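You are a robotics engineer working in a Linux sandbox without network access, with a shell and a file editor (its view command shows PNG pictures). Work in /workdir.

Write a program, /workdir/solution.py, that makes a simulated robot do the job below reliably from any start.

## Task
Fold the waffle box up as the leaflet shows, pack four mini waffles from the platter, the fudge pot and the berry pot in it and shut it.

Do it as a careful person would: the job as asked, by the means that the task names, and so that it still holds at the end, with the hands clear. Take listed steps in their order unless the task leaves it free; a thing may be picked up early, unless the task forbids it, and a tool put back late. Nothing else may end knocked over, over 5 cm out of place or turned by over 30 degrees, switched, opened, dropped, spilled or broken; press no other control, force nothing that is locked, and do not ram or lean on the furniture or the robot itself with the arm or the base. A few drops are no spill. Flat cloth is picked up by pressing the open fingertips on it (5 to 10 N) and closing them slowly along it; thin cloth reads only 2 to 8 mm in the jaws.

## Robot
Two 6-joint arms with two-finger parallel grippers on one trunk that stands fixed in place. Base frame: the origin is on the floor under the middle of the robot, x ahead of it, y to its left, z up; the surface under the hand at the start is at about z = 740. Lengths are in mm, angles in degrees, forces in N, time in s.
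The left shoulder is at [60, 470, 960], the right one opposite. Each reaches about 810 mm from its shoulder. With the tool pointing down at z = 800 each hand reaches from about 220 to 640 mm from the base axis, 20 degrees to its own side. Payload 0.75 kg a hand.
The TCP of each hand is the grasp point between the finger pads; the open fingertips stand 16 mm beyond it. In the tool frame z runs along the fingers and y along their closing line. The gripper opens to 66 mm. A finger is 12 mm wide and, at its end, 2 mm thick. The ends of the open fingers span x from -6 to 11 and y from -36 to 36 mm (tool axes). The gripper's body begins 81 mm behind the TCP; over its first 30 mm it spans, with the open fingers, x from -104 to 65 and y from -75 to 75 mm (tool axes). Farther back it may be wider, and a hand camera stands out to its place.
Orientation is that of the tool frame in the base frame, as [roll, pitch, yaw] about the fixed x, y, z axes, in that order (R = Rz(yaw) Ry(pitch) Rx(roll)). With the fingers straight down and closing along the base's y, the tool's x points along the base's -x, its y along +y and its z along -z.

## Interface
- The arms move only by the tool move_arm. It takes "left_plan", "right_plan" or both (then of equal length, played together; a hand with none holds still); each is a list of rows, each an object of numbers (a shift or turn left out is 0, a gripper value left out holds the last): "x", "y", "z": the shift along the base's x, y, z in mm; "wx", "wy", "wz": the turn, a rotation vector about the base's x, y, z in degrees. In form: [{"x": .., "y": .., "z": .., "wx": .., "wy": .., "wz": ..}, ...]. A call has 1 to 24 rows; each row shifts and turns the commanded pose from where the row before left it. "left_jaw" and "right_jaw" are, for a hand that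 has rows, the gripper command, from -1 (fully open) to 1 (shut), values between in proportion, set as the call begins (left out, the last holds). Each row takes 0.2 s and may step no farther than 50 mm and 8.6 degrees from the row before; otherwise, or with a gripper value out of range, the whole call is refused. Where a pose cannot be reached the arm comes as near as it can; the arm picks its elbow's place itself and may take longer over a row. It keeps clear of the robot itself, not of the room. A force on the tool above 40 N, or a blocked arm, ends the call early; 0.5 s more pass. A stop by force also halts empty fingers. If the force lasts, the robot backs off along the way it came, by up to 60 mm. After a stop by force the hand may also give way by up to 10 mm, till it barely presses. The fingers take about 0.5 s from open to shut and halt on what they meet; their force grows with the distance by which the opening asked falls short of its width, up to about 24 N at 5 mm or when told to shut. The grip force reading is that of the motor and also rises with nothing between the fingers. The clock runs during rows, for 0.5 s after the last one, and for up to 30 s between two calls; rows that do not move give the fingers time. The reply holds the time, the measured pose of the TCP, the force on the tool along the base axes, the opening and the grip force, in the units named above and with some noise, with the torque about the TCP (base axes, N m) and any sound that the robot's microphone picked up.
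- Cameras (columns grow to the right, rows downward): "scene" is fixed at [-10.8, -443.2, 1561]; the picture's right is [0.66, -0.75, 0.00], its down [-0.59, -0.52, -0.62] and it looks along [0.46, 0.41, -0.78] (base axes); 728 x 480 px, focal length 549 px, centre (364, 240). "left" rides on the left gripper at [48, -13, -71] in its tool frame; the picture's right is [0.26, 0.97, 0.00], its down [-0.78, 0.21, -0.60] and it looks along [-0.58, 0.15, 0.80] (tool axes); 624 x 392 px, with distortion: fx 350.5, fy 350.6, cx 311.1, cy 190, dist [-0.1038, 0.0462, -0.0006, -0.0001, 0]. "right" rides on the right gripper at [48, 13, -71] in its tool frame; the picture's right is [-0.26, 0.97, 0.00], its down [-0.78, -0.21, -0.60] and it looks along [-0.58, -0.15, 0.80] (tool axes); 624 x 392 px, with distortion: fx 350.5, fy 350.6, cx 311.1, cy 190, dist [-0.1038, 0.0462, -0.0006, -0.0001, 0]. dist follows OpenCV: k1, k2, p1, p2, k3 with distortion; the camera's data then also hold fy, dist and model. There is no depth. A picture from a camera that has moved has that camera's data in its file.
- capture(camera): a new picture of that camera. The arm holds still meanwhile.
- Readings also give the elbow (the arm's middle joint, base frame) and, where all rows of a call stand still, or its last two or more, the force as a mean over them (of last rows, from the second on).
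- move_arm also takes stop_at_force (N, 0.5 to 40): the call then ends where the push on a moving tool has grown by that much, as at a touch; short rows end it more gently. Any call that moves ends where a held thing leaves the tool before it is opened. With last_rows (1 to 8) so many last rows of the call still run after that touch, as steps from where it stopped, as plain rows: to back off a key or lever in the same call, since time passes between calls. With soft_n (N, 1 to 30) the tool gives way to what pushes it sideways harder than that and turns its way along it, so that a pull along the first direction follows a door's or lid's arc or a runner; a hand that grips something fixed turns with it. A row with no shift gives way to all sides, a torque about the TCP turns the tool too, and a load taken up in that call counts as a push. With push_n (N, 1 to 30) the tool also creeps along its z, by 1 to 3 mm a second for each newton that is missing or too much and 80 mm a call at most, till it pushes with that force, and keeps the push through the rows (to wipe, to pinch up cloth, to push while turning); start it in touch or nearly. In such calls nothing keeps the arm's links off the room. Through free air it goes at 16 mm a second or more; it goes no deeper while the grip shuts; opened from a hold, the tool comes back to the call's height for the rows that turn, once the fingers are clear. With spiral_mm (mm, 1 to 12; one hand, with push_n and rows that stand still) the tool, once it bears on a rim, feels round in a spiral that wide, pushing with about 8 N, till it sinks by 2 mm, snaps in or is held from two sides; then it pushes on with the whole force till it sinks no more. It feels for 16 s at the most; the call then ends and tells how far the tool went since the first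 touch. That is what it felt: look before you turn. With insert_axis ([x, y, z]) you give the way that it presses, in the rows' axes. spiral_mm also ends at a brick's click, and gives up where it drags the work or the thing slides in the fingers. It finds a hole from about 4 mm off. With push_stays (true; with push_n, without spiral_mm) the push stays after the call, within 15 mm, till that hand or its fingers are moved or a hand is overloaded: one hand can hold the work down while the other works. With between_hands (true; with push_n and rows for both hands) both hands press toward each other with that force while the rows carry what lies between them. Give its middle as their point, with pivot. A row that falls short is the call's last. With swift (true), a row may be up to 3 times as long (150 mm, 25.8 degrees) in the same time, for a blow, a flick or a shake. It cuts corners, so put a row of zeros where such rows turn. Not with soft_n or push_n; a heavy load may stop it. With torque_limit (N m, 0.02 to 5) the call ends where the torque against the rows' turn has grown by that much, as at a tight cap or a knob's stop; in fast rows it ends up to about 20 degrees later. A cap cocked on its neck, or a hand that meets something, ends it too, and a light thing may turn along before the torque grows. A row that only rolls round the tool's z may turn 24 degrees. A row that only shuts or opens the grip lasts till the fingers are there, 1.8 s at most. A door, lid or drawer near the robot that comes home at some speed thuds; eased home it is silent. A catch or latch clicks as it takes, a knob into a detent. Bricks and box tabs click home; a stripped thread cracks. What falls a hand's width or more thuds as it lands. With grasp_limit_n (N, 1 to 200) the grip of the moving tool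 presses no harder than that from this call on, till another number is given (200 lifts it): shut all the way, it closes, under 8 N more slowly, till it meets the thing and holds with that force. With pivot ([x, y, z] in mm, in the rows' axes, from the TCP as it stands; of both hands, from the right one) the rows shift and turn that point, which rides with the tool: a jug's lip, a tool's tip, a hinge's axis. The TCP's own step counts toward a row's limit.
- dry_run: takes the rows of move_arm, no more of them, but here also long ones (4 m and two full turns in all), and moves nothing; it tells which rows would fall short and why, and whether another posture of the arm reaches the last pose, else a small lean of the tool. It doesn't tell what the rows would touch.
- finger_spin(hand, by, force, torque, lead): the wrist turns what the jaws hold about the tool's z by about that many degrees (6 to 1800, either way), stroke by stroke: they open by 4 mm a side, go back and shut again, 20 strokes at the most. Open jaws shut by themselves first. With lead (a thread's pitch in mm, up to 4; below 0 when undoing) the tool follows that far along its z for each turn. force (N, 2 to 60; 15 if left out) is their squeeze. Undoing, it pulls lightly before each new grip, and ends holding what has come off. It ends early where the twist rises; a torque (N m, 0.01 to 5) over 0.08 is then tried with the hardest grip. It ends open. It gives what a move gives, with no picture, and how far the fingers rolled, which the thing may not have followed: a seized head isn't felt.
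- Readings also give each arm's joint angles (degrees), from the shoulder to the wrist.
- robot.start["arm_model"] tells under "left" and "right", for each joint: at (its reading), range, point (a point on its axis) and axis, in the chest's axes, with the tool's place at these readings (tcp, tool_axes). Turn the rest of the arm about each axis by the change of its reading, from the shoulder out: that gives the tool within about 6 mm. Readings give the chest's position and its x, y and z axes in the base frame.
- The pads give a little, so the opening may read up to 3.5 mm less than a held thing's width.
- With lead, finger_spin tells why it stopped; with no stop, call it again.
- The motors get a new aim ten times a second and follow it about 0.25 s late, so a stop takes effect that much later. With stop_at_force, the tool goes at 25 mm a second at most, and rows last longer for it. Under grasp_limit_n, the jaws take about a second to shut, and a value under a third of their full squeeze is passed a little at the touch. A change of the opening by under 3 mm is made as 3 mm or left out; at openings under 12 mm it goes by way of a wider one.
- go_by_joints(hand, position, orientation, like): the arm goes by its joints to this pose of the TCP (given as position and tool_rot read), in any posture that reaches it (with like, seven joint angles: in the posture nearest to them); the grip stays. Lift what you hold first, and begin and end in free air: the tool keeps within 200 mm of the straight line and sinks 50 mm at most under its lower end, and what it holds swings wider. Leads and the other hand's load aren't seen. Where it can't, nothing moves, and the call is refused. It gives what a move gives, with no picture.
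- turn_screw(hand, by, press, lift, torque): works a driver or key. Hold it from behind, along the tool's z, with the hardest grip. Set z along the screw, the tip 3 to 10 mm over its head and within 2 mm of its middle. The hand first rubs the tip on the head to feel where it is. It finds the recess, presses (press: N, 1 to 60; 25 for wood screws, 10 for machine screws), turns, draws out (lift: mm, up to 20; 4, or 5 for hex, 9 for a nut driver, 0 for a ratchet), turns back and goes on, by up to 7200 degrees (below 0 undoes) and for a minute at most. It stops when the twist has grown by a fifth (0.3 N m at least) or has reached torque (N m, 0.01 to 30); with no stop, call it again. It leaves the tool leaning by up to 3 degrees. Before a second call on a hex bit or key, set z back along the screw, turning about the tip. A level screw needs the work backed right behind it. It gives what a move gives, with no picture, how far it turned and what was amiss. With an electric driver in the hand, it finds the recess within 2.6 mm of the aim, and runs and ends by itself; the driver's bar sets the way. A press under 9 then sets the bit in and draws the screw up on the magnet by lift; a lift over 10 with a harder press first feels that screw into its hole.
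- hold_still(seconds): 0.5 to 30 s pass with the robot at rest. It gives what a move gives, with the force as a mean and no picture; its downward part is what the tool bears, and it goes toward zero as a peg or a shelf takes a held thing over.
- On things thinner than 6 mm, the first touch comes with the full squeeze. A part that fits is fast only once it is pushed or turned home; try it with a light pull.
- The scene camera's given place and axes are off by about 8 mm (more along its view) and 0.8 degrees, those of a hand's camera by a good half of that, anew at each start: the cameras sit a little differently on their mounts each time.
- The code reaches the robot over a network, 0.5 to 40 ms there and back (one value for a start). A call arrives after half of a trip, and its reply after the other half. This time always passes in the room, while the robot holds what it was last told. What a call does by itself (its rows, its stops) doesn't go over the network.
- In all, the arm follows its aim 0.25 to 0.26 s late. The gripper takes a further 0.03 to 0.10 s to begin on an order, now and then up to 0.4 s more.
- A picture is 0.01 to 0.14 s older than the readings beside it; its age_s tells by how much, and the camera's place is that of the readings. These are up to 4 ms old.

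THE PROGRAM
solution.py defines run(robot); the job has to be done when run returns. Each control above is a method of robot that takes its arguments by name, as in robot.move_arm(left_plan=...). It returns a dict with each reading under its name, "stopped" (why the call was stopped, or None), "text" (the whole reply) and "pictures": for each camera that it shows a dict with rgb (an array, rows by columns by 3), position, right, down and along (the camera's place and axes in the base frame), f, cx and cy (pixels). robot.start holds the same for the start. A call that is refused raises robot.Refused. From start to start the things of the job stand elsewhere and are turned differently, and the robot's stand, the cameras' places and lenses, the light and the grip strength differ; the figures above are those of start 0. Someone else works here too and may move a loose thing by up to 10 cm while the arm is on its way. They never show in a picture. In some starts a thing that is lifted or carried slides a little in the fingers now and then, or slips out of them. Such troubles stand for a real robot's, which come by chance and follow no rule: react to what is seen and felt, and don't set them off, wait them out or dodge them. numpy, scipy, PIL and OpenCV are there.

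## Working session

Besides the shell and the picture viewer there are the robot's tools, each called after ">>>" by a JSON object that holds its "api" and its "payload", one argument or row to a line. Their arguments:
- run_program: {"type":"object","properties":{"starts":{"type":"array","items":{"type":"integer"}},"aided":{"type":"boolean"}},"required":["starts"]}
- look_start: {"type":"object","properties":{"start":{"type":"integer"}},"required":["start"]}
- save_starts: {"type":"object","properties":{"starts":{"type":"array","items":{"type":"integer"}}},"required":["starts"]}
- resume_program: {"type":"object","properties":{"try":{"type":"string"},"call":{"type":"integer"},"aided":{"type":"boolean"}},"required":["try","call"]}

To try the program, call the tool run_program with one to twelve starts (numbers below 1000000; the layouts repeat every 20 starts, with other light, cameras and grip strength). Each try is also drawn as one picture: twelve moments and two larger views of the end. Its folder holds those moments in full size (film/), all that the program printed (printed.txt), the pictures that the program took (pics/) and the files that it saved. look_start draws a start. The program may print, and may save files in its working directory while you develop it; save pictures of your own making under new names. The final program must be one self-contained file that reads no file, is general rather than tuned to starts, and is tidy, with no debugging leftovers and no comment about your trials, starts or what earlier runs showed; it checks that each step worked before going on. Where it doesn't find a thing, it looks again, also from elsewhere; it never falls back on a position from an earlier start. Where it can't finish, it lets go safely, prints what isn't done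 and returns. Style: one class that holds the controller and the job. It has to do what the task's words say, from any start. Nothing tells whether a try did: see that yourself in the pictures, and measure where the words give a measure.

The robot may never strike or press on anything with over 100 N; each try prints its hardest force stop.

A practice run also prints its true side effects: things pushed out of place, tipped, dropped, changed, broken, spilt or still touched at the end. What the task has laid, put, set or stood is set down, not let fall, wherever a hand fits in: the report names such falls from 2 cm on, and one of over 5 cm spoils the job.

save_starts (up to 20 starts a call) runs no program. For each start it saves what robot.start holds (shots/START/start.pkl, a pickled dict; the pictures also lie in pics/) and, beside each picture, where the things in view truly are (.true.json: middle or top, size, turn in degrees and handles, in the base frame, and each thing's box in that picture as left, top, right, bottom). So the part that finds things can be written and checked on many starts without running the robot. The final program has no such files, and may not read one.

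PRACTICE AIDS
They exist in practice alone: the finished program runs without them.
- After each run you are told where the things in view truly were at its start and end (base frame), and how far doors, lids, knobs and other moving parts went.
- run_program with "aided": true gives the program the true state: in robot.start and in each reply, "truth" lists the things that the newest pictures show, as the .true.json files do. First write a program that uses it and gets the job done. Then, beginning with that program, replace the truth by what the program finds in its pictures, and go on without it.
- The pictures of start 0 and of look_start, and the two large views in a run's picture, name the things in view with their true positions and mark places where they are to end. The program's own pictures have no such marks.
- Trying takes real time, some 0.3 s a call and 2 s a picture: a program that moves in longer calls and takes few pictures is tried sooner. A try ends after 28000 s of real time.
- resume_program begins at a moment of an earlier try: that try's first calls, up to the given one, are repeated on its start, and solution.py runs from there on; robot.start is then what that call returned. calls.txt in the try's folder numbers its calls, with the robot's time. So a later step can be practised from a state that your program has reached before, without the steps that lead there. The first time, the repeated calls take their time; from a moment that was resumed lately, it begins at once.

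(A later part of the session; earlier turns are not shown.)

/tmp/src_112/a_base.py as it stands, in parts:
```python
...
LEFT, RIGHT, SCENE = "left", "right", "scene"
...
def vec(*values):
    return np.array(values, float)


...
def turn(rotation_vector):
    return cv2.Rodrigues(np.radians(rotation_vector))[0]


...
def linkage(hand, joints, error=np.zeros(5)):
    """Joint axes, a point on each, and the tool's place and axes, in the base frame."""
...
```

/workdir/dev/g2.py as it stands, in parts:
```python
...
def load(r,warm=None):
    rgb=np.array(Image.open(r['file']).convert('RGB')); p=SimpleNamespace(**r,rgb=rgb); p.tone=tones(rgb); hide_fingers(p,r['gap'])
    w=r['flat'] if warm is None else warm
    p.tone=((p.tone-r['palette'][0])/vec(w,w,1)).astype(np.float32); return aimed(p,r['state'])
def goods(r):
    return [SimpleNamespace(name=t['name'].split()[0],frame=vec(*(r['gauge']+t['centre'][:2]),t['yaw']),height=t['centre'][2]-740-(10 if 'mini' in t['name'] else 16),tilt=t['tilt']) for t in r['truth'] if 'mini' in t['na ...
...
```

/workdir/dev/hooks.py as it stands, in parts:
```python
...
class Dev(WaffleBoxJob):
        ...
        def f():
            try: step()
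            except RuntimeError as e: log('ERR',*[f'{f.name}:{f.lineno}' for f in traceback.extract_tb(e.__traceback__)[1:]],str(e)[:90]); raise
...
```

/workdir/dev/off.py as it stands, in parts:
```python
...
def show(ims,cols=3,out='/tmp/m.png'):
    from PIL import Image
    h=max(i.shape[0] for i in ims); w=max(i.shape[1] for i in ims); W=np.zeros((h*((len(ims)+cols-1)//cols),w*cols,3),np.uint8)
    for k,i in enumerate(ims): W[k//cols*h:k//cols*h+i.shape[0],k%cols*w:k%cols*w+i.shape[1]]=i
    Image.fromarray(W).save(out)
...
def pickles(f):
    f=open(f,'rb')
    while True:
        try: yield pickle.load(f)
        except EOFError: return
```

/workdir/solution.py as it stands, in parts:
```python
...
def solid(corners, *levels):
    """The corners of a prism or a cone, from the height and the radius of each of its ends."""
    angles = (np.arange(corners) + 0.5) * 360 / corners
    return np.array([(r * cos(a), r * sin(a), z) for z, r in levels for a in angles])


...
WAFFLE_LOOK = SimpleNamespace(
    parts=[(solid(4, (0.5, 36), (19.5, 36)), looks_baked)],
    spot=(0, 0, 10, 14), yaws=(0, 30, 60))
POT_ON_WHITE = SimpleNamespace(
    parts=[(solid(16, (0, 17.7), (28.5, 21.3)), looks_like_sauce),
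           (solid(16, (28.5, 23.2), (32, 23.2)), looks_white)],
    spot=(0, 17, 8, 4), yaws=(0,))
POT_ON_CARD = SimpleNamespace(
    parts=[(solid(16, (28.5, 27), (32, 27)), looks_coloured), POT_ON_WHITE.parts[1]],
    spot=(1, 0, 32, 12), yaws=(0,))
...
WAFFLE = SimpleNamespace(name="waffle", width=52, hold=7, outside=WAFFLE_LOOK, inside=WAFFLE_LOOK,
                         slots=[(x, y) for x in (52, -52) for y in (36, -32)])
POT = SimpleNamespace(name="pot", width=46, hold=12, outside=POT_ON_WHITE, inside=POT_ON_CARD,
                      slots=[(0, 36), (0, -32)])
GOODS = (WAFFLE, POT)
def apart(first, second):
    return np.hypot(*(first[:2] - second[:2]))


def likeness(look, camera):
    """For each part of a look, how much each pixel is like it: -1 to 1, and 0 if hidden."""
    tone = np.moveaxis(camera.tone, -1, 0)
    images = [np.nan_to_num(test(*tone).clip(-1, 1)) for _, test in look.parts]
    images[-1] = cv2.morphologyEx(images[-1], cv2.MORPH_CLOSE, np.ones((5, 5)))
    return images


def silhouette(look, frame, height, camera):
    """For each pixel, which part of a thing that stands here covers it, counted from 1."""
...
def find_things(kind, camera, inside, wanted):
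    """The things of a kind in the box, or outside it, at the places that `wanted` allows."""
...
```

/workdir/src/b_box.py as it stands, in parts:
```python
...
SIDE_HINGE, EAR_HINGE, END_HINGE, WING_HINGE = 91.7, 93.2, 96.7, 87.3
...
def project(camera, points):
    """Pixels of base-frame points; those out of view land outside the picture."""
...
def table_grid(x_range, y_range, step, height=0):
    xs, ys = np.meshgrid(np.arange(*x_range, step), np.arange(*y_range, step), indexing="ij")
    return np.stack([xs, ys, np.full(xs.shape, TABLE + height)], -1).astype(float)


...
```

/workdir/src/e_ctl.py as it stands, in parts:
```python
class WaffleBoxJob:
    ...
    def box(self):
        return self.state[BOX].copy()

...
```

```bash
cd /workdir && cat dev/g1.py dev/g2.py dev/g3.py dev/off.py dev/q13.py dev/q10.py dev/sum.sh; ls -la /tmp/goods.pkl
```

```text
# collect goods pictures with truth: /tmp/goods.pkl
from off import *
import os
out=[]
for run in sorted(glob.glob('/workdir/runs/103_*')+glob.glob('/workdir/runs/111_*')+glob.glob('/workdir/runs/113_*')+glob.glob('/workdir/runs/112_*')):
    run=os.path.basename(run)
    if not os.path.exists(f'/workdir/runs/{run}/shots.pkl'): continue
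    R=list(pickles(f'/workdir/runs/{run}/shots.pkl'))
    G=[r['state'][:2]-t['centre'][:2] for r in R if r['by']=='look' for t in r['truth'] if t['name']=='waffle box']
    if not G: continue
    g=np.median(G,0); w=np.median([r['palette'][1] for r in R if r['by']=='calibrate' and r['name']=='right'])
    n=0; seen=set()
    for r in R:
        if r['name']=='right' and (r['by'] in('seek','pick_up') or r['by']=='look' and abs(r['state'][FOLD['flap']])>40 and r['state'][FOLD['lid']]<20):
            key=(r['by'],tuple(np.round(r['joints']/2)),len(r['truth']))
            if key in seen and r['by']!='look': continue
            seen.add(key)
            p=load_shot(run,r); out.append(dict(r,run=run,file=p.file,gauge=g,flat=w)); n+=1
    print(run,n,g,round(w,2),end='; ')
pickle.dump(out,open('/tmp/goods.pkl','wb')); print(len(out))
from off import *
D=pickle.load(open('/tmp/goods.pkl','rb'))
def load(r,warm=None):
    rgb=np.array(Image.open(r['file']).convert('RGB')); p=SimpleNamespace(**r,rgb=rgb); p.tone=tones(rgb); hide_fingers(p,r['gap'])
    w=r['flat'] if warm is None else warm
    p.tone=((p.tone-r['palette'][0])/vec(w,w,1)).astype(np.float32); return aimed(p,r['state'])
def goods(r):
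    return [SimpleNamespace(name=t['name'].split()[0],frame=vec(*(r['gauge']+t['centre'][:2]),t['yaw']),height=t['centre'][2]-740-(10 if 'mini' in t['name'] else 16),tilt=t['tilt']) for t in r['truth'] if 'mini' in t['name'] or 'pot' in t['name']]
if __name__=='__main__':
    S={}
    for r in D:
        if r['by']=='look': continue
        cam=load(r,1.0); T=goods(r); sil={id(t):silhouette(WAFFLE_LOOK if t.name=='mini' else POT_ON_WHITE,t.frame,t.height,cam) for t in T}
        for t in T:
            if t.height<6 or t.height>10: continue
            others=sum((sil[id(o)]>0) for o in T if o is not t)>0 if len(T)>1 else np.zeros(cam.tone.shape[:2],bool)
            for k in (1,2):
                m=cv2.erode(((sil[id(t)]==k)&~others).astype(np.uint8),np.ones((5,5)))>0
                v=cam.tone[m]; v=v[np.isfinite(v[:,0])]
                if len(v)>15: S.setdefault((t.name,k,r['by']),[]).append(np.r_[np.median(v,0),r['flat']])
                if k==1 and t.name!='mini':
                    ring=(cv2.dilate((sil[id(t)]==1).astype(np.uint8),np.ones((17,17)))>0)&~(cv2.dilate((sil[id(t)]>0).astype(np.uint8),np.ones((7,7)))>0)&~others
                    v=cam.tone[ring]; v=v[np.isfinite(v[:,0])]; v=v[v[:,0]>0.1]
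                    if len(v)>15: 
                        d=v[:,0]-v[:,1]-0.2*v[:,2]; S.setdefault(('ring',0,r['by']),[]).append(np.r_[v[np.argsort(d)[int(.9*len(v))]],r['flat']])
    pickle.dump(S,open('/tmp/S.pkl','wb'))
    for k,v in sorted(S.items()):
        v=np.array(v); P=lambda x:'%5.2f %5.2f %5.2f'%tuple(np.percentile(x,(1,50,99)))
        print(k,len(v),'\n    abs red',P(v[:,0]),'blue',P(v[:,1]),'br',P(v[:,2]),'r-b',P(v[:,0]-v[:,1]),'\n    nrm red',P(v[:,0]/v[:,3]),'blue',P(v[:,1]/v[:,3]),'test',P((v[:,0]-v[:,1])/v[:,3]-0.4*v[:,2]),'abs test',P(v[:,0]-v[:,1]-0.2*v[:,2]))
from g2 import *
import off
def ev(look,frame,height,cam,images):
    drawn=silhouette(look,frame,height,cam); px=np.linalg.norm(vec(*frame[:2],TABLE+height)-cam.eye)/cam.focal[0]
    return np.array([(v.clip(0,1).sum(),-v.clip(-1,0).sum()) for v in [im[drawn==i] for i,im in enumerate(images,1)]]).T*px**2
res={}
for r in D:
    if r['by']!='pick_up': continue
    cam=load(r); arm=linkage(RIGHT,r['joints']+r['state'][ERRORS[RIGHT]][5:11],r['state'][ERRORS[RIGHT]]); tip=arm.tcp+arm.tool@vec(3.5,0,16)
    z=tip[2]-740; k=1 if z>65 else 2 if z>40 else 3
    aim=tip+(35*unit(arm.tool[:,2]*(X+Y)) if k==1 else 0)
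    t=min(goods(r),key=lambda t:apart(t.frame,aim))
    if apart(t.frame,aim)>7: continue
    look=WAFFLE_LOOK if t.name=='mini' else POT_ON_WHITE; im=likeness(look,cam)
    f=fit_thing(look,t.frame,t.height,cam,im); e=ev(look,f.frame if f else t.frame,t.height,cam,im)
    res.setdefault((t.name,k),[]).append((f is not None,apart(f.frame,t.frame) if f else 0,e[0,0],e[1,0],(e[0]/(40+1.8*e[1])).min(),r['run'],r['n']))
for k,v in sorted(res.items()):
    a=np.array([x[:5] for x in v],float)
    print(k,len(v),'ok',int(a[:,0].sum()),'err %.1f/%.1f'%(np.median(a[:,1]),a[:,1].max()),'conf',np.percentile(a[:,2],(0,10,50)).round(),'den',np.percentile(a[:,3],(50,90,100)).round(),'ratio',np.percentile(a[:,4],(0,10,50)).round(2),[x[5:] for x in v if not x[0]][:4])
# offline helpers for the real program
import sys,pickle,json,glob,time
sys.path.insert(0,'/workdir/dev')
import numpy as np
np.set_printoptions(precision=2,suppress=True,linewidth=200)
for f in sorted(glob.glob('/workdir/src/[a-d]_*.py')): exec(compile(open(f).read(),f,'exec'))
def mk(name,raw,joints=None,gap=66,last={}):
    p=SimpleNamespace(name=name,eye=vec(*raw['position']),axes=Rotation.from_matrix(np.column_stack([raw[k] for k in ('right','down','along')])).as_matrix(),focal=vec(raw['f'],raw.get('fy',raw['f'])),centre=vec(raw['cx'],raw['cy']),distortion=vec(*raw.get('dist',(0,)*5)),joints=joints,rgb=raw['rgb'])
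    t=p.tone=tones(raw['rgb'])
    if name!='scene': hide_fingers(p,gap)
    table,warm=palette(p,USUAL_PALETTE); p.tone=((t-table)/vec(warm,warm,1)).astype(np.float32); p.warm=warm
    return p
def overlay(p,state,scale=1):
    cam=aimed(p,state); im=p.rgb.copy(); card=posed_card(state)
    if scale!=1: im=cv2.resize(im,None,fx=scale,fy=scale,interpolation=cv2.INTER_CUBIC)
    for u in project(cam,card.rim):
        if abs(u).max()<3000: cv2.circle(im,tuple(int(v) for v in ((u+.5)*scale-.5)*8),6,(255,0,0),-1,cv2.LINE_AA,3)
    return im
def show(ims,cols=3,out='/tmp/m.png'):
    from PIL import Image
    h=max(i.shape[0] for i in ims); w=max(i.shape[1] for i in ims); W=np.zeros((h*((len(ims)+cols-1)//cols),w*cols,3),np.uint8)
    for k,i in enumerate(ims): W[k//cols*h:k//cols*h+i.shape[0],k%cols*w:k%cols*w+i.shape[1]]=i
    Image.fromarray(W).save(out)
from PIL import Image
def load_shot(run,rec,files=None):
    """rebuild a picture from a hooks record"""
    fs=files or sorted(glob.glob(f'/workdir/runs/{run}/pics/*_{rec["name"]}.json'))
    lines=[l.split() for l in open(f'/workdir/runs/{run}/calls.txt')]
    caps=[int(l[0]) for l in lines if l[-1]=='capture' and l[0].isdigit()]
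    allp=[f for f in sorted(glob.glob(f'/workdir/runs/{run}/pics/*.png'),key=lambda f:int(f.split('/')[-1].split('_')[0])) if not f.split('/')[-1].startswith('000_')]
    f=allp[caps.index(rec['n'])-len(caps)]
    assert rec['name'] in f,(f,rec['name'])
    rgb=np.array(Image.open(f).convert('RGB'))
    p=SimpleNamespace(**rec,rgb=rgb,file=f); p.tone=tones(rgb)
    if p.name!='scene': hide_fingers(p,rec['gap'])
    table,warm=rec['palette']; p.tone=((p.tone-table)/vec(warm,warm,1)).astype(np.float32)
    return p
def pickles(f):
    f=open(f,'rb')
    while True:
        try: yield pickle.load(f)
        except EOFError: return
import sys,re,glob,numpy as np
for run in sys.argv[2:]:
  for d in sorted(glob.glob(f'/workdir/runs/{run}_start*')):
    L=open(d+'/trace.txt').read().split('== ')
    S=[s for s in L if s.startswith(sys.argv[1]+' ')][0]
    rows=[l.split() for l in S.splitlines() if 'pinch_up' in l and l.strip().startswith('#')]
    lines=sorted({r[1] for r in rows},key=lambda s:int(s.split(':')[1]))
    first=[next(r for r in rows if r[1]==k) for k in lines]
    P=lambda s:[float(x) for x in s.split(',')]
    o=[]
    for r in first[2:6]:
        a,b=P(r[3]),P(r[4]); 
        if abs(a[0])<abs(b[0]) and sys.argv[1]!='5' or sys.argv[1]=='5' and abs(a[1])<abs(b[1]): a,b=b,a
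        k=1 if sys.argv[1]=='5' else 0
        o.append('%5.1f,%4.1f %5.1f,%4.1f g%4.1f/%2s F%-8s'%(abs(a[k]),a[2],abs(b[k]),b[2],float(r[6]),r[7],r[9]))
    cal=re.search(r'cal .*?\[(.*?)\] \[(.*?)\]',open(d+'/log.txt').read().split('== 1 ')[0].splitlines()[-1])
    e=np.array(cal.group(2 if sys.argv[1]=='5' else 1).split(),float)
    print(d[-3:],'|'.join(o[1:]),e[5:11])
import re,glob,sys,pickle
sys.path.insert(0,'/workdir/dev')
from off import pickles,FOLD
for d in sorted(glob.glob(f'/workdir/runs/{sys.argv[1]}_start*')):
    try: LL=list(pickles(d+'/looks.pkl'))
    except FileNotFoundError: continue
    out={}
    for L in LL:
        if L['scans'] and len(L['scans'])==1 and list(L['scans'].values())[0]==(0,60):
            p=list(L['scans'])[0]; out.setdefault(p,[]).append('%.0f'%L['state'][FOLD[p]])
    print(d[-7:],' | '.join(p[:4]+' '+' '.join(v) for p,v in out.items()))
#!/bin/bash
# summary of a multi-start run: sum.sh RUN
for d in runs/$1_start*; do
  echo "--- $d $(grep -E '^== ' $d/log.txt | tail -1 | cut -c1-40) | $(tail -1 $d/log.txt | sed -E 's/.*peek end//' | cut -c1-110)"
  grep -E 'ERR|STOP|SHORT|REFUSED|GAVE|Error' $d/log.txt | grep -v 'held thing left' | cut -c1-170 | head -${2:-6}
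done
-rw-r--r-- 1 agent agent 2634844 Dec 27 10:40 /tmp/goods.pkl
```

```bash
cd /workdir/dev && cat > g4.py <<'E'
from off import *
import os
for run in sorted(glob.glob('/workdir/runs/113_*')+glob.glob('/workdir/runs/112_*')):
    R=list(pickles(run+'/shots.pkl'))
    o=[]
    for cam in ('scene','left','right'):
        c=[r['palette'][1] for r in R if r['by']=='calibrate' and r['name']==cam]; l=[r['palette'][1] for r in R if r['by']!='calibrate' and r['name']==cam]
        o.append(' '.join('%.2f'%x for x in c[-7:])+' > %.2f-%.2f'%((min(l),max(l)) if l else (0,0)))
    print(run[-3:],' | '.join(o))
E
python3 g4.py
```

```text
100 0.44 > 0.43-0.55 | 0.41 0.41 0.41 0.42 0.43 0.40 0.41 > 0.40-0.59 | 0.39 0.41 0.44 0.44 0.46 0.47 0.47 > 0.45-0.63
101 0.41 > 0.41-0.54 | 0.41 0.40 0.39 0.42 0.42 0.39 0.41 > 0.39-0.58 | 0.36 0.37 0.42 0.41 0.43 0.44 0.42 > 0.43-0.62
102 0.53 > 0.51-0.63 | 0.48 0.48 0.52 0.54 0.56 0.53 0.48 > 0.49-0.65 | 0.43 0.48 0.48 0.53 0.56 0.53 0.54 > 0.48-0.68
103 0.57 > 0.55-0.63 | 0.52 0.51 0.50 0.52 0.53 0.51 0.51 > 0.49-0.66 | 0.46 0.49 0.53 0.51 0.54 0.54 0.55 > 0.52-0.67
104 0.53 > 0.50-0.63 | 0.51 0.49 0.53 0.57 0.57 0.54 0.52 > 0.54-0.65 | 0.43 0.47 0.50 0.54 0.56 0.53 0.54 > 0.48-0.67
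105 0.53 > 0.49-0.62 | 0.46 0.44 0.45 0.51 0.51 0.47 0.46 > 0.47-0.63 | 0.41 0.45 0.48 0.51 0.53 0.51 0.50 > 0.36-0.68
106 0.40 > 0.38-0.54 | 0.37 0.37 0.40 0.39 0.39 0.38 0.37 > 0.36-0.58 | 0.35 0.36 0.38 0.39 0.40 0.41 0.40 > 0.40-0.60
107 0.52 > 0.52-0.63 | 0.49 0.49 0.48 0.52 0.54 0.49 0.49 > 0.48-0.65 | 0.48 0.48 0.49 0.55 0.56 0.54 0.53 > 0.49-0.69
108 0.39 > 0.38-0.53 | 0.34 0.34 0.38 0.40 0.41 0.39 0.35 > 0.35-0.57 | 0.31 0.33 0.35 0.38 0.40 0.37 0.38 > 0.39-0.60
109 0.46 > 0.45-0.58 | 0.43 0.43 0.50 0.46 0.45 0.44 0.43 > 0.42-0.62 | 0.38 0.41 0.42 0.43 0.45 0.46 0.46 > 0.44-0.64
110 0.48 > 0.46-0.59 | 0.42 0.43 0.46 0.50 0.45 0.44 > 0.43-0.62 | 0.42 0.44 0.46 0.48 0.50 0.48 0.47 > 0.47-0.65
111 0.48 > 0.48-0.63 | 0.46 0.45 0.46 0.49 0.51 0.47 0.46 > 0.46-0.64 | 0.41 0.43 0.47 0.49 0.52 0.50 0.51 > 0.50-0.67
112 0.53 > 0.51-0.66 | 0.51 0.50 0.51 0.55 0.56 0.52 0.50 > 0.50-0.66 | 0.45 0.51 0.53 0.53 0.56 0.55 0.57 > 0.50-0.69
113 0.53 > 0.53-0.67 | 0.44 0.45 0.54 0.54 0.56 0.52 0.45 > 0.46-0.63 | 0.39 0.44 0.46 0.50 0.53 0.48 0.51 > 0.49-0.69
114 0.47 0.46 0.46 0.46 > 0.46-0.63 | 0.43 0.44 0.46 0.48 0.50 0.46 0.43 > 0.44-0.62 | 0.42 0.43 0.46 0.49 0.50 0.49 0.51 > 0.48-0.67
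115 0.50 > 0.49-0.65 | 0.46 0.46 0.46 0.52 0.55 0.49 0.47 > 0.50-0.64 | 0.42 0.46 0.46 0.50 0.52 0.48 0.52 > 0.43-0.67
116 0.53 > 0.50-0.65 | 0.52 0.51 0.53 0.58 0.58 0.56 0.52 > 0.54-0.64 | 0.43 0.50 0.52 0.54 0.57 0.54 0.57 > 0.48-0.67
117 0.48 > 0.48-0.65 | 0.47 0.46 0.46 0.52 0.53 0.51 0.45 > 0.48-0.64 | 0.40 0.45 0.48 0.49 0.50 0.49 0.52 > 0.51-0.67
118 0.41 > 0.40-0.59 | 0.38 0.38 0.37 0.42 0.41 0.39 0.38 > 0.39-0.58 | 0.34 0.37 0.39 0.41 0.42 0.42 0.41 > 0.42-0.63
119 0.50 > 0.48-0.52 | 0.51 0.48 0.49 0.54 0.56 0.51 0.51 > 0.51-0.55 | 0.43 0.47 0.51 0.55 0.56 0.54 0.55 > 0.55-0.55
120 0.49 > 0.46-0.50 | 0.45 0.44 0.48 0.51 0.52 0.48 0.45 > 0.45-0.51 | 0.39 0.45 0.48 0.51 0.53 0.50 0.51 > 0.51-0.51
121 0.41 > 0.39-0.59 | 0.37 0.37 0.38 0.42 0.42 0.41 0.37 > 0.37-0.60 | 0.32 0.34 0.37 0.39 0.40 0.40 0.39 > 0.41-0.63
122 0.46 > 0.45-0.62 | 0.43 0.45 0.50 0.52 0.54 0.48 0.45 > 0.43-0.62 | 0.39 0.43 0.49 0.51 0.52 0.48 0.52 > 0.37-0.67
123 0.53 > 0.52-0.65 | 0.49 0.49 0.52 0.55 0.58 0.54 0.50 > 0.54-0.65 | 0.42 0.47 0.50 0.52 0.56 0.53 0.56 > 0.30-0.68
```

```bash
cd /workdir/dev && cat > g5.py <<'E'
from g2 import *
import collections
mode=sys.argv[1]
def run(r):
    out=[]
    for warm in (r['palette'][1],r['flat']):
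        cam=load(r,warm); box=r['state'][:3]
        fw=lambda p: np.abs((p[...,:2]-box[:2])@turn(box[2]*Z)[:2,:2]).max(-1)-SIDE_HINGE
        inside=r['by']=='look'
        wanted=(lambda g: fw(g)<-10) if inside else (lambda g: fw(g)>20)
        F=[t for k in GOODS for t in find_things(k,cam,inside,wanted)]
        T=[t for t in goods(r) if (fw(t.frame)<0)==inside]
        if not inside:
            px=[project(cam,vec(*t.frame[:2],750)) for t in T]; T2=[t for t,p in zip(T,px) if 30<p[0]<594 and 30<p[1]<250]
        else: T2=T
        kind=lambda t: WAFFLE if t.name=='mini' else POT
        miss=sum(not any(apart(f.frame,t.frame)<10 and f.kind is kind(t) for f in F) for t in T2)
        false=sum(not any(apart(f.frame,t.frame)<10 and f.kind is kind(t) for t in T) for f in F)
        err=max([min(apart(f.frame,t.frame) for t in T) for f in F if T and min(apart(f.frame,t.frame) for t in T)<10]+[0])
        out.append((len(T2),miss,false,err))
    return out
S=[]
for r in D:
    if r['by']!=mode: continue
    if mode=='look':
        arm=linkage(RIGHT,r['joints']); 
        if apart(arm.tcp,r['state'])>95 or arm.tcp[2]<890: continue
    o=run(r); S.append(o)
    if any(x[1] or x[2] for x in o): print(r['run'],r['n'],[x[:3] for x in o])
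S=np.array(S); print(len(S),S.sum(0)[:,:3],np.percentile(S[:,:,3],(50,90,100),axis=0).T)
E
(python3 g5.py look > /tmp/g5a.txt &  python3 g5.py seek > /tmp/g5b.txt; wait); tail -25 /tmp/g5a.txt; tail -25 /tmp/g5b.txt
```

```text
103_start35 672 [(6, 2, 0), (6, 0, 0)]
113_start113 652 [(3, 1, 0), (3, 0, 0)]
113_start113 712 [(4, 1, 0), (4, 0, 0)]
113_start113 736 [(4, 1, 0), (4, 0, 0)]
113_start113 761 [(4, 1, 0), (4, 0, 0)]
113_start113 787 [(4, 1, 0), (4, 0, 0)]
113_start118 772 [(4, 0, 0), (4, 0, 1)]
113_start118 817 [(4, 0, 0), (4, 0, 1)]
113_start121 801 [(4, 0, 0), (4, 0, 2)]
113_start121 823 [(4, 0, 0), (4, 0, 1)]
113_start121 846 [(4, 0, 0), (4, 0, 2)]
164 [[436.   7.   0.]
 [436.   0.   7.]] [[1.54 2.78 5.94]
 [1.57 2.58 3.89]]
112_start103 567 [(6, 1, 0), (6, 1, 0)]
112_start106 487 [(6, 0, 0), (6, 0, 1)]
113_start112 778 [(2, 1, 0), (2, 0, 0)]
113_start123 548 [(6, 1, 0), (6, 1, 0)]
113_start123 608 [(5, 1, 0), (5, 1, 0)]
113_start123 669 [(4, 1, 0), (4, 1, 0)]
113_start123 726 [(3, 1, 0), (3, 1, 0)]
75 [[348.   6.   0.]
 [348.   5.   1.]] [[3.6  6.21 8.56]
 [3.54 6.18 8.56]]
```

```bash
cd /workdir/dev && cat > g6.py <<'E'
from g2 import *
ims=[]
for a in sys.argv[1:]:
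    run,n,w=a.split(':'); r=next(r for r in D if r['run']==run and r['n']==int(n))
    cam=load(r,r['flat'] if w=='f' else r['palette'][1]); box=r['state'][:3]
    fw=lambda p: np.abs((p[...,:2]-box[:2])@turn(box[2]*Z)[:2,:2]).max(-1)-SIDE_HINGE
    inside=r['by']=='look'
    wanted=(lambda g: fw(g)<-10) if inside else (lambda g: fw(g)>20)
    im=cam.rgb.copy()
    for k in GOODS:
        for t in find_things(k,cam,inside,wanted):
            s=silhouette(k.inside if inside else k.outside,t.frame,t.height,cam)
            im[cv2.Canny(s*100,10,20)>0]=(0,0,255) if k is WAFFLE else (255,0,255)
    L=likeness(WAFFLE_LOOK,cam)[0]; P=likeness(POT_ON_CARD if inside else POT_ON_WHITE,cam)
    ims+= [im,np.uint8(np.dstack([L,P[0],P[1]]).clip(0,1)*255)]
    print(a,r['flat'],r['palette'])
show(ims,2)
E
python3 g6.py 113_start113:736:a 113_start121:801:f 113_start123:548:f
```

```text
113_start113:736:a 0.4767763316631317 (array([-0.24, -0.14,  4.97], dtype=float32), np.float64(0.6468880474567413))
113_start121:801:f 0.3870021551847458 (array([-0.19, -0.11,  5.09], dtype=float32), np.float64(0.5834945440292358))
113_start123:548:f 0.5168000906705856 (array([-0.29, -0.11,  4.87], dtype=float32), np.float64(0.3852909877896309))
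```

View /tmp/m.png

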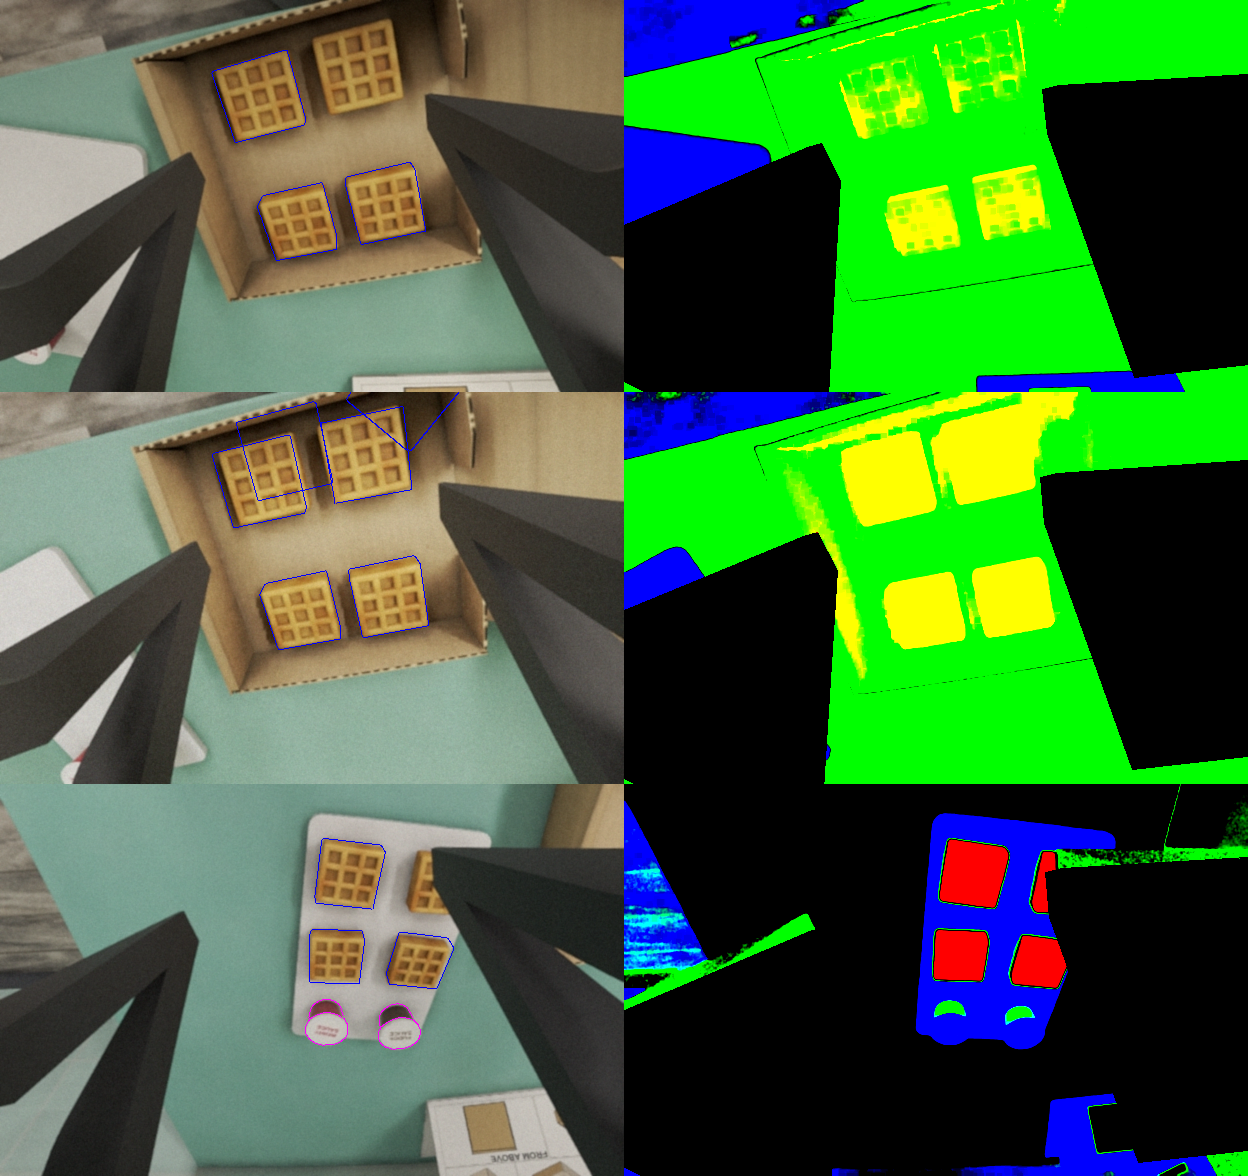

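```bash
cd /workdir/dev && cat > g7.py <<'E'
from g2 import *
rng=np.random.default_rng(0); S=[]
for r in D:
    if r['by']!='look': continue
    arm=linkage(RIGHT,r['joints'])
    if apart(arm.tcp,r['state'])>95 or arm.tcp[2]<890: continue
    cam=load(r,1.0); box=r['state'][:3]
    fw=lambda p: np.abs((p[...,:2]-box[:2])@turn(box[2]*Z)[:2,:2]).max(-1)-SIDE_HINGE
    T=goods(r); sil=[(t,silhouette(WAFFLE_LOOK if t.name=='mini' else POT_ON_WHITE,t.frame,t.height,cam)>0) for t in T]
    inner=SimpleNamespace(parts=[(solid(4,(3,125),(50,125)),None)])
    region=silhouette(inner,box,0,cam)>0
    anyg=sum([s for t,s in sil],np.zeros_like(region))>0
    ok=np.isfinite(cam.tone[...,0])
    card=region&~(cv2.dilate(anyg.astype(np.uint8),np.ones((13,13)))>0)&ok
    pick=lambda m,n:(lambda v:v[rng.choice(len(v),min(n,len(v)),replace=False)])(cam.tone[m])
    W=[pick((cv2.erode(s.astype(np.uint8),np.ones((7,7)))>0)&ok,400) for t,s in sil if t.name=='mini' and fw(t.frame)<0]
    S.append(dict(run=r['run'],n=r['n'],flat=r['flat'],ad=r['palette'][1],table=r['palette'][0],card=pick(card,3000),W=[w for w in W if len(w)>200]))
pickle.dump(S,open('/tmp/S7.pkl','wb'))
seen=set()
for s in S:
    if s['run'] in seen or len(s['W'])<3: continue
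    seen.add(s['run']); W=np.vstack(s['W']); c=s['card']; d=c[:,0]-c[:,1]
    print(s['run'],'%.2f %.2f'%(s['flat'],s['ad']),s['table'],'waffle',np.median(W,0),'card',np.median(c,0),'dark card',np.median(c[d>np.percentile(d,90)],0))
print(len(S))
E
python3 g7.py
```

```text
103_start0 0.48 0.61 [-0.25 -0.12  5.2 ] waffle [ 0.51 -0.56  0.06] card [ 0.42 -0.21 -0.11] dark card [ 0.49 -0.34 -1.  ]
103_start12 0.50 0.63 [-0.24 -0.14  5.09] waffle [ 0.55 -0.57  0.01] card [ 0.45 -0.22 -0.14] dark card [ 0.52 -0.34 -0.99]
103_start13 0.48 0.63 [-0.25 -0.11  5.03] waffle [ 0.53 -0.57  0.03] card [ 0.44 -0.22 -0.15] dark card [ 0.53 -0.38 -1.31]
103_start18 0.57 0.66 [-0.26 -0.16  4.88] waffle [ 0.61 -0.57  0.05] card [ 0.49 -0.2  -0.13] dark card [ 0.58 -0.41 -1.29]
103_start2 0.47 0.61 [-0.22 -0.13  5.13] waffle [ 0.53 -0.57  0.04] card [ 0.43 -0.22 -0.09] dark card [ 0.51 -0.37 -1.13]
103_start21 0.43 0.60 [-0.21 -0.09  5.  ] waffle [ 0.48 -0.57  0.05] card [ 0.41 -0.23 -0.11] dark card [ 0.49 -0.37 -1.07]
103_start24 0.43 0.59 [-0.2  -0.09  5.08] waffle [ 0.47 -0.57  0.06] card [ 0.4  -0.22 -0.06] dark card [ 0.5  -0.37 -1.07]
103_start35 0.39 0.52 [-0.2  -0.09  5.06] waffle [ 0.44 -0.57 -0.01] card [ 0.36 -0.23 -0.18] dark card [ 0.45 -0.39 -1.15]
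103_start5 0.43 0.58 [-0.23 -0.11  5.11] waffle [ 0.46 -0.57  0.02] card [ 0.39 -0.23 -0.11] dark card [ 0.49 -0.41 -1.26]
113_start112 0.53 0.65 [-0.27 -0.17  4.9 ] waffle [ 0.58 -0.58  0.13] card [ 0.47 -0.22  0.  ] dark card [ 0.54 -0.36 -0.91]
113_start113 0.48 0.64 [-0.24 -0.14  4.99] waffle [ 0.54 -0.57  0.  ] card [ 0.45 -0.22 -0.14] dark card [ 0.55 -0.45 -1.45]
113_start114 0.48 0.62 [-0.21 -0.13  5.01] waffle [ 0.53 -0.57  0.  ] card [ 0.43 -0.22 -0.13] dark card [ 0.52 -0.37 -1.07]
113_start115 0.48 0.62 [-0.23 -0.14  5.09] waffle [ 0.54 -0.57  0.06] card [ 0.44 -0.22 -0.11] dark card [ 0.52 -0.41 -1.33]
113_start116 0.54 0.65 [-0.26 -0.15  4.92] waffle [ 0.58 -0.57  0.08] card [ 0.46 -0.21 -0.04] dark card [ 0.55 -0.39 -1.07]
113_start117 0.49 0.63 [-0.23 -0.18  5.  ] waffle [ 0.52 -0.58  0.07] card [ 0.43 -0.23 -0.04] dark card [ 0.52 -0.42 -1.21]
113_start118 0.41 0.57 [-0.16 -0.14  5.12] waffle [ 0.46 -0.56  0.02] card [ 0.39 -0.23 -0.1 ] dark card [ 0.49 -0.4  -1.14]
113_start121 0.39 0.57 [-0.19 -0.11  5.16] waffle [ 0.43 -0.57  0.01] card [ 0.36 -0.24 -0.07] dark card [ 0.48 -0.4  -1.12]
113_start122 0.49 0.63 [-0.18 -0.16  4.98] waffle [ 0.55 -0.56  0.06] card [ 0.45 -0.21 -0.11] dark card [ 0.53 -0.38 -1.16]
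113_start123 0.52 0.65 [-0.28 -0.1   4.89] waffle [ 0.59 -0.55  0.13] card [ 0.48 -0.2  -0.07] dark card [ 0.54 -0.3  -0.71]
164
```

```bash
cd /workdir/dev && cat > g8.py <<'E'
from g2 import *
rng=np.random.default_rng(0); S={}
er=lambda m,k:cv2.erode(m.astype(np.uint8),np.ones((k,k)))>0
di=lambda m,k:cv2.dilate(m.astype(np.uint8),np.ones((k,k)))>0
for r in D:
    inside=r['by']=='look'
    if inside:
        arm=linkage(RIGHT,r['joints'])
        if apart(arm.tcp,r['state'])>95 or arm.tcp[2]<890: continue
    cam=load(r,1.0); box=r['state'][:3]; ok=np.isfinite(cam.tone[...,0])
    fw=lambda p: np.abs((p[...,:2]-box[:2])@turn(box[2]*Z)[:2,:2]).max(-1)-SIDE_HINGE
    def add(k,m,n=200):
        v=cam.tone[m&ok]
        if len(v)>15: S.setdefault(k,[]).append(np.c_[v[rng.choice(len(v),min(n,len(v)),replace=False)],np.full(min(n,len(v)),r['flat'])])
    T=goods(r); sil=[(t,silhouette(WAFFLE_LOOK if t.name=='mini' else POT_ON_WHITE,t.frame,t.height,cam)) for t in T]
    anyg=sum([s>0 for t,s in sil],np.zeros(ok.shape,int))
    if inside:
        region=silhouette(SimpleNamespace(parts=[(solid(4,(3,125),(50,125)),None)]),box,0,cam)>0
        add('card',region&~di(anyg>0,13),600)
    for t,s in sil:
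        if (fw(t.frame)<0)!=inside or not 1<t.height<10: continue
        own=anyg==1; k=5 if r['by']!='pick_up' else 9
        add(('in ' if inside else '')+t.name,er(s==1,k)&own,100)
        if t.name!='mini': add(('in ' if inside else '')+'lid',er(s==2,k),100)
        if not inside: add('ring',di(s==1,25)&~di(anyg>0,13),100)
    if not inside:
        g=table_grid((300,600),(-560,-140),6); px=project(cam,g).reshape(-1,2).astype(int); px=px[(px>0).all(1)&(px<(623,391)).all(1)]
        m=np.zeros(ok.shape,bool); m[px[:,1],px[:,0]]=1; add('around',m&~di(anyg>0,13))
S={k:np.vstack(v) for k,v in S.items()}; pickle.dump(S,open('/tmp/S8.pkl','wb')); print({k:len(v) for k,v in S.items()})
E
python3 g8.py; cat > g9.py <<'E'
from off import *
S=pickle.load(open('/tmp/S8.pkl','rb'))
def plot(groups,fx,fy,rx,ry,name):
    W=420; im=np.zeros((W,W,3))
    for ks,col in groups:
        v=np.vstack([S[k] for k in ks]); H=np.histogram2d(fy(*v.T),fx(*v.T),bins=W//3,range=(ry,rx))[0][::-1]
        H=cv2.resize(np.log1p(H/len(v)*1e5)/7,(W,W),interpolation=0); im+=H[...,None]*col
    im=np.uint8(im.clip(0,255))
    for x in np.arange(-3,3,.2):
        u=int((x-rx[0])/(rx[1]-rx[0])*W); 
        if 0<u<W: im[:,u]=np.maximum(im[:,u],50); cv2.putText(im,'%.1f'%x,(u-10,W-4),0,.33,(255,255,255))
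    for y in np.arange(-3,3,.2 if ry[1]-ry[0]<2 else .5):
        u=int(W-(y-ry[0])/(ry[1]-ry[0])*W)
        if 0<u<W: im[u]=np.maximum(im[u],50); cv2.putText(im,'%.1f'%y,(2,u),0,.33,(255,255,255))
    cv2.putText(im,name,(30,12),0,.4,(255,255,0)); return im
R,G,B=vec(255,0,0),vec(0,255,0),vec(0,60,255)
red=lambda r,b,l,w:r-w+.48; blue=lambda r,b,l,w:b; br=lambda r,b,l,w:l
if __name__=='__main__':
  g1=[(['in mini','mini'],R),(['card'],G),(['in lid'],B)]; g2=[(['fudge','berry'],R),(['ring','around'],G),(['lid'],B)]
  show([plot(g,*a) for g in (g1,g2) for a in ((blue,br,(-1.1,.4),(-2.2,.8),'blue/bright'),(red,br,(-.3,1.5),(-2.2,.8),'red/bright'),(red,blue,(-.3,1.5),(-1.1,.7),'red/blue'))])
E
python3 g9.py
```

```text
{'card': 98400, 'mini': 90334, 'ring': 178309, 'fudge': 30662, 'lid': 77070, 'berry': 44900, 'around': 87139, 'in mini': 39700, 'in lid': 3200}
```

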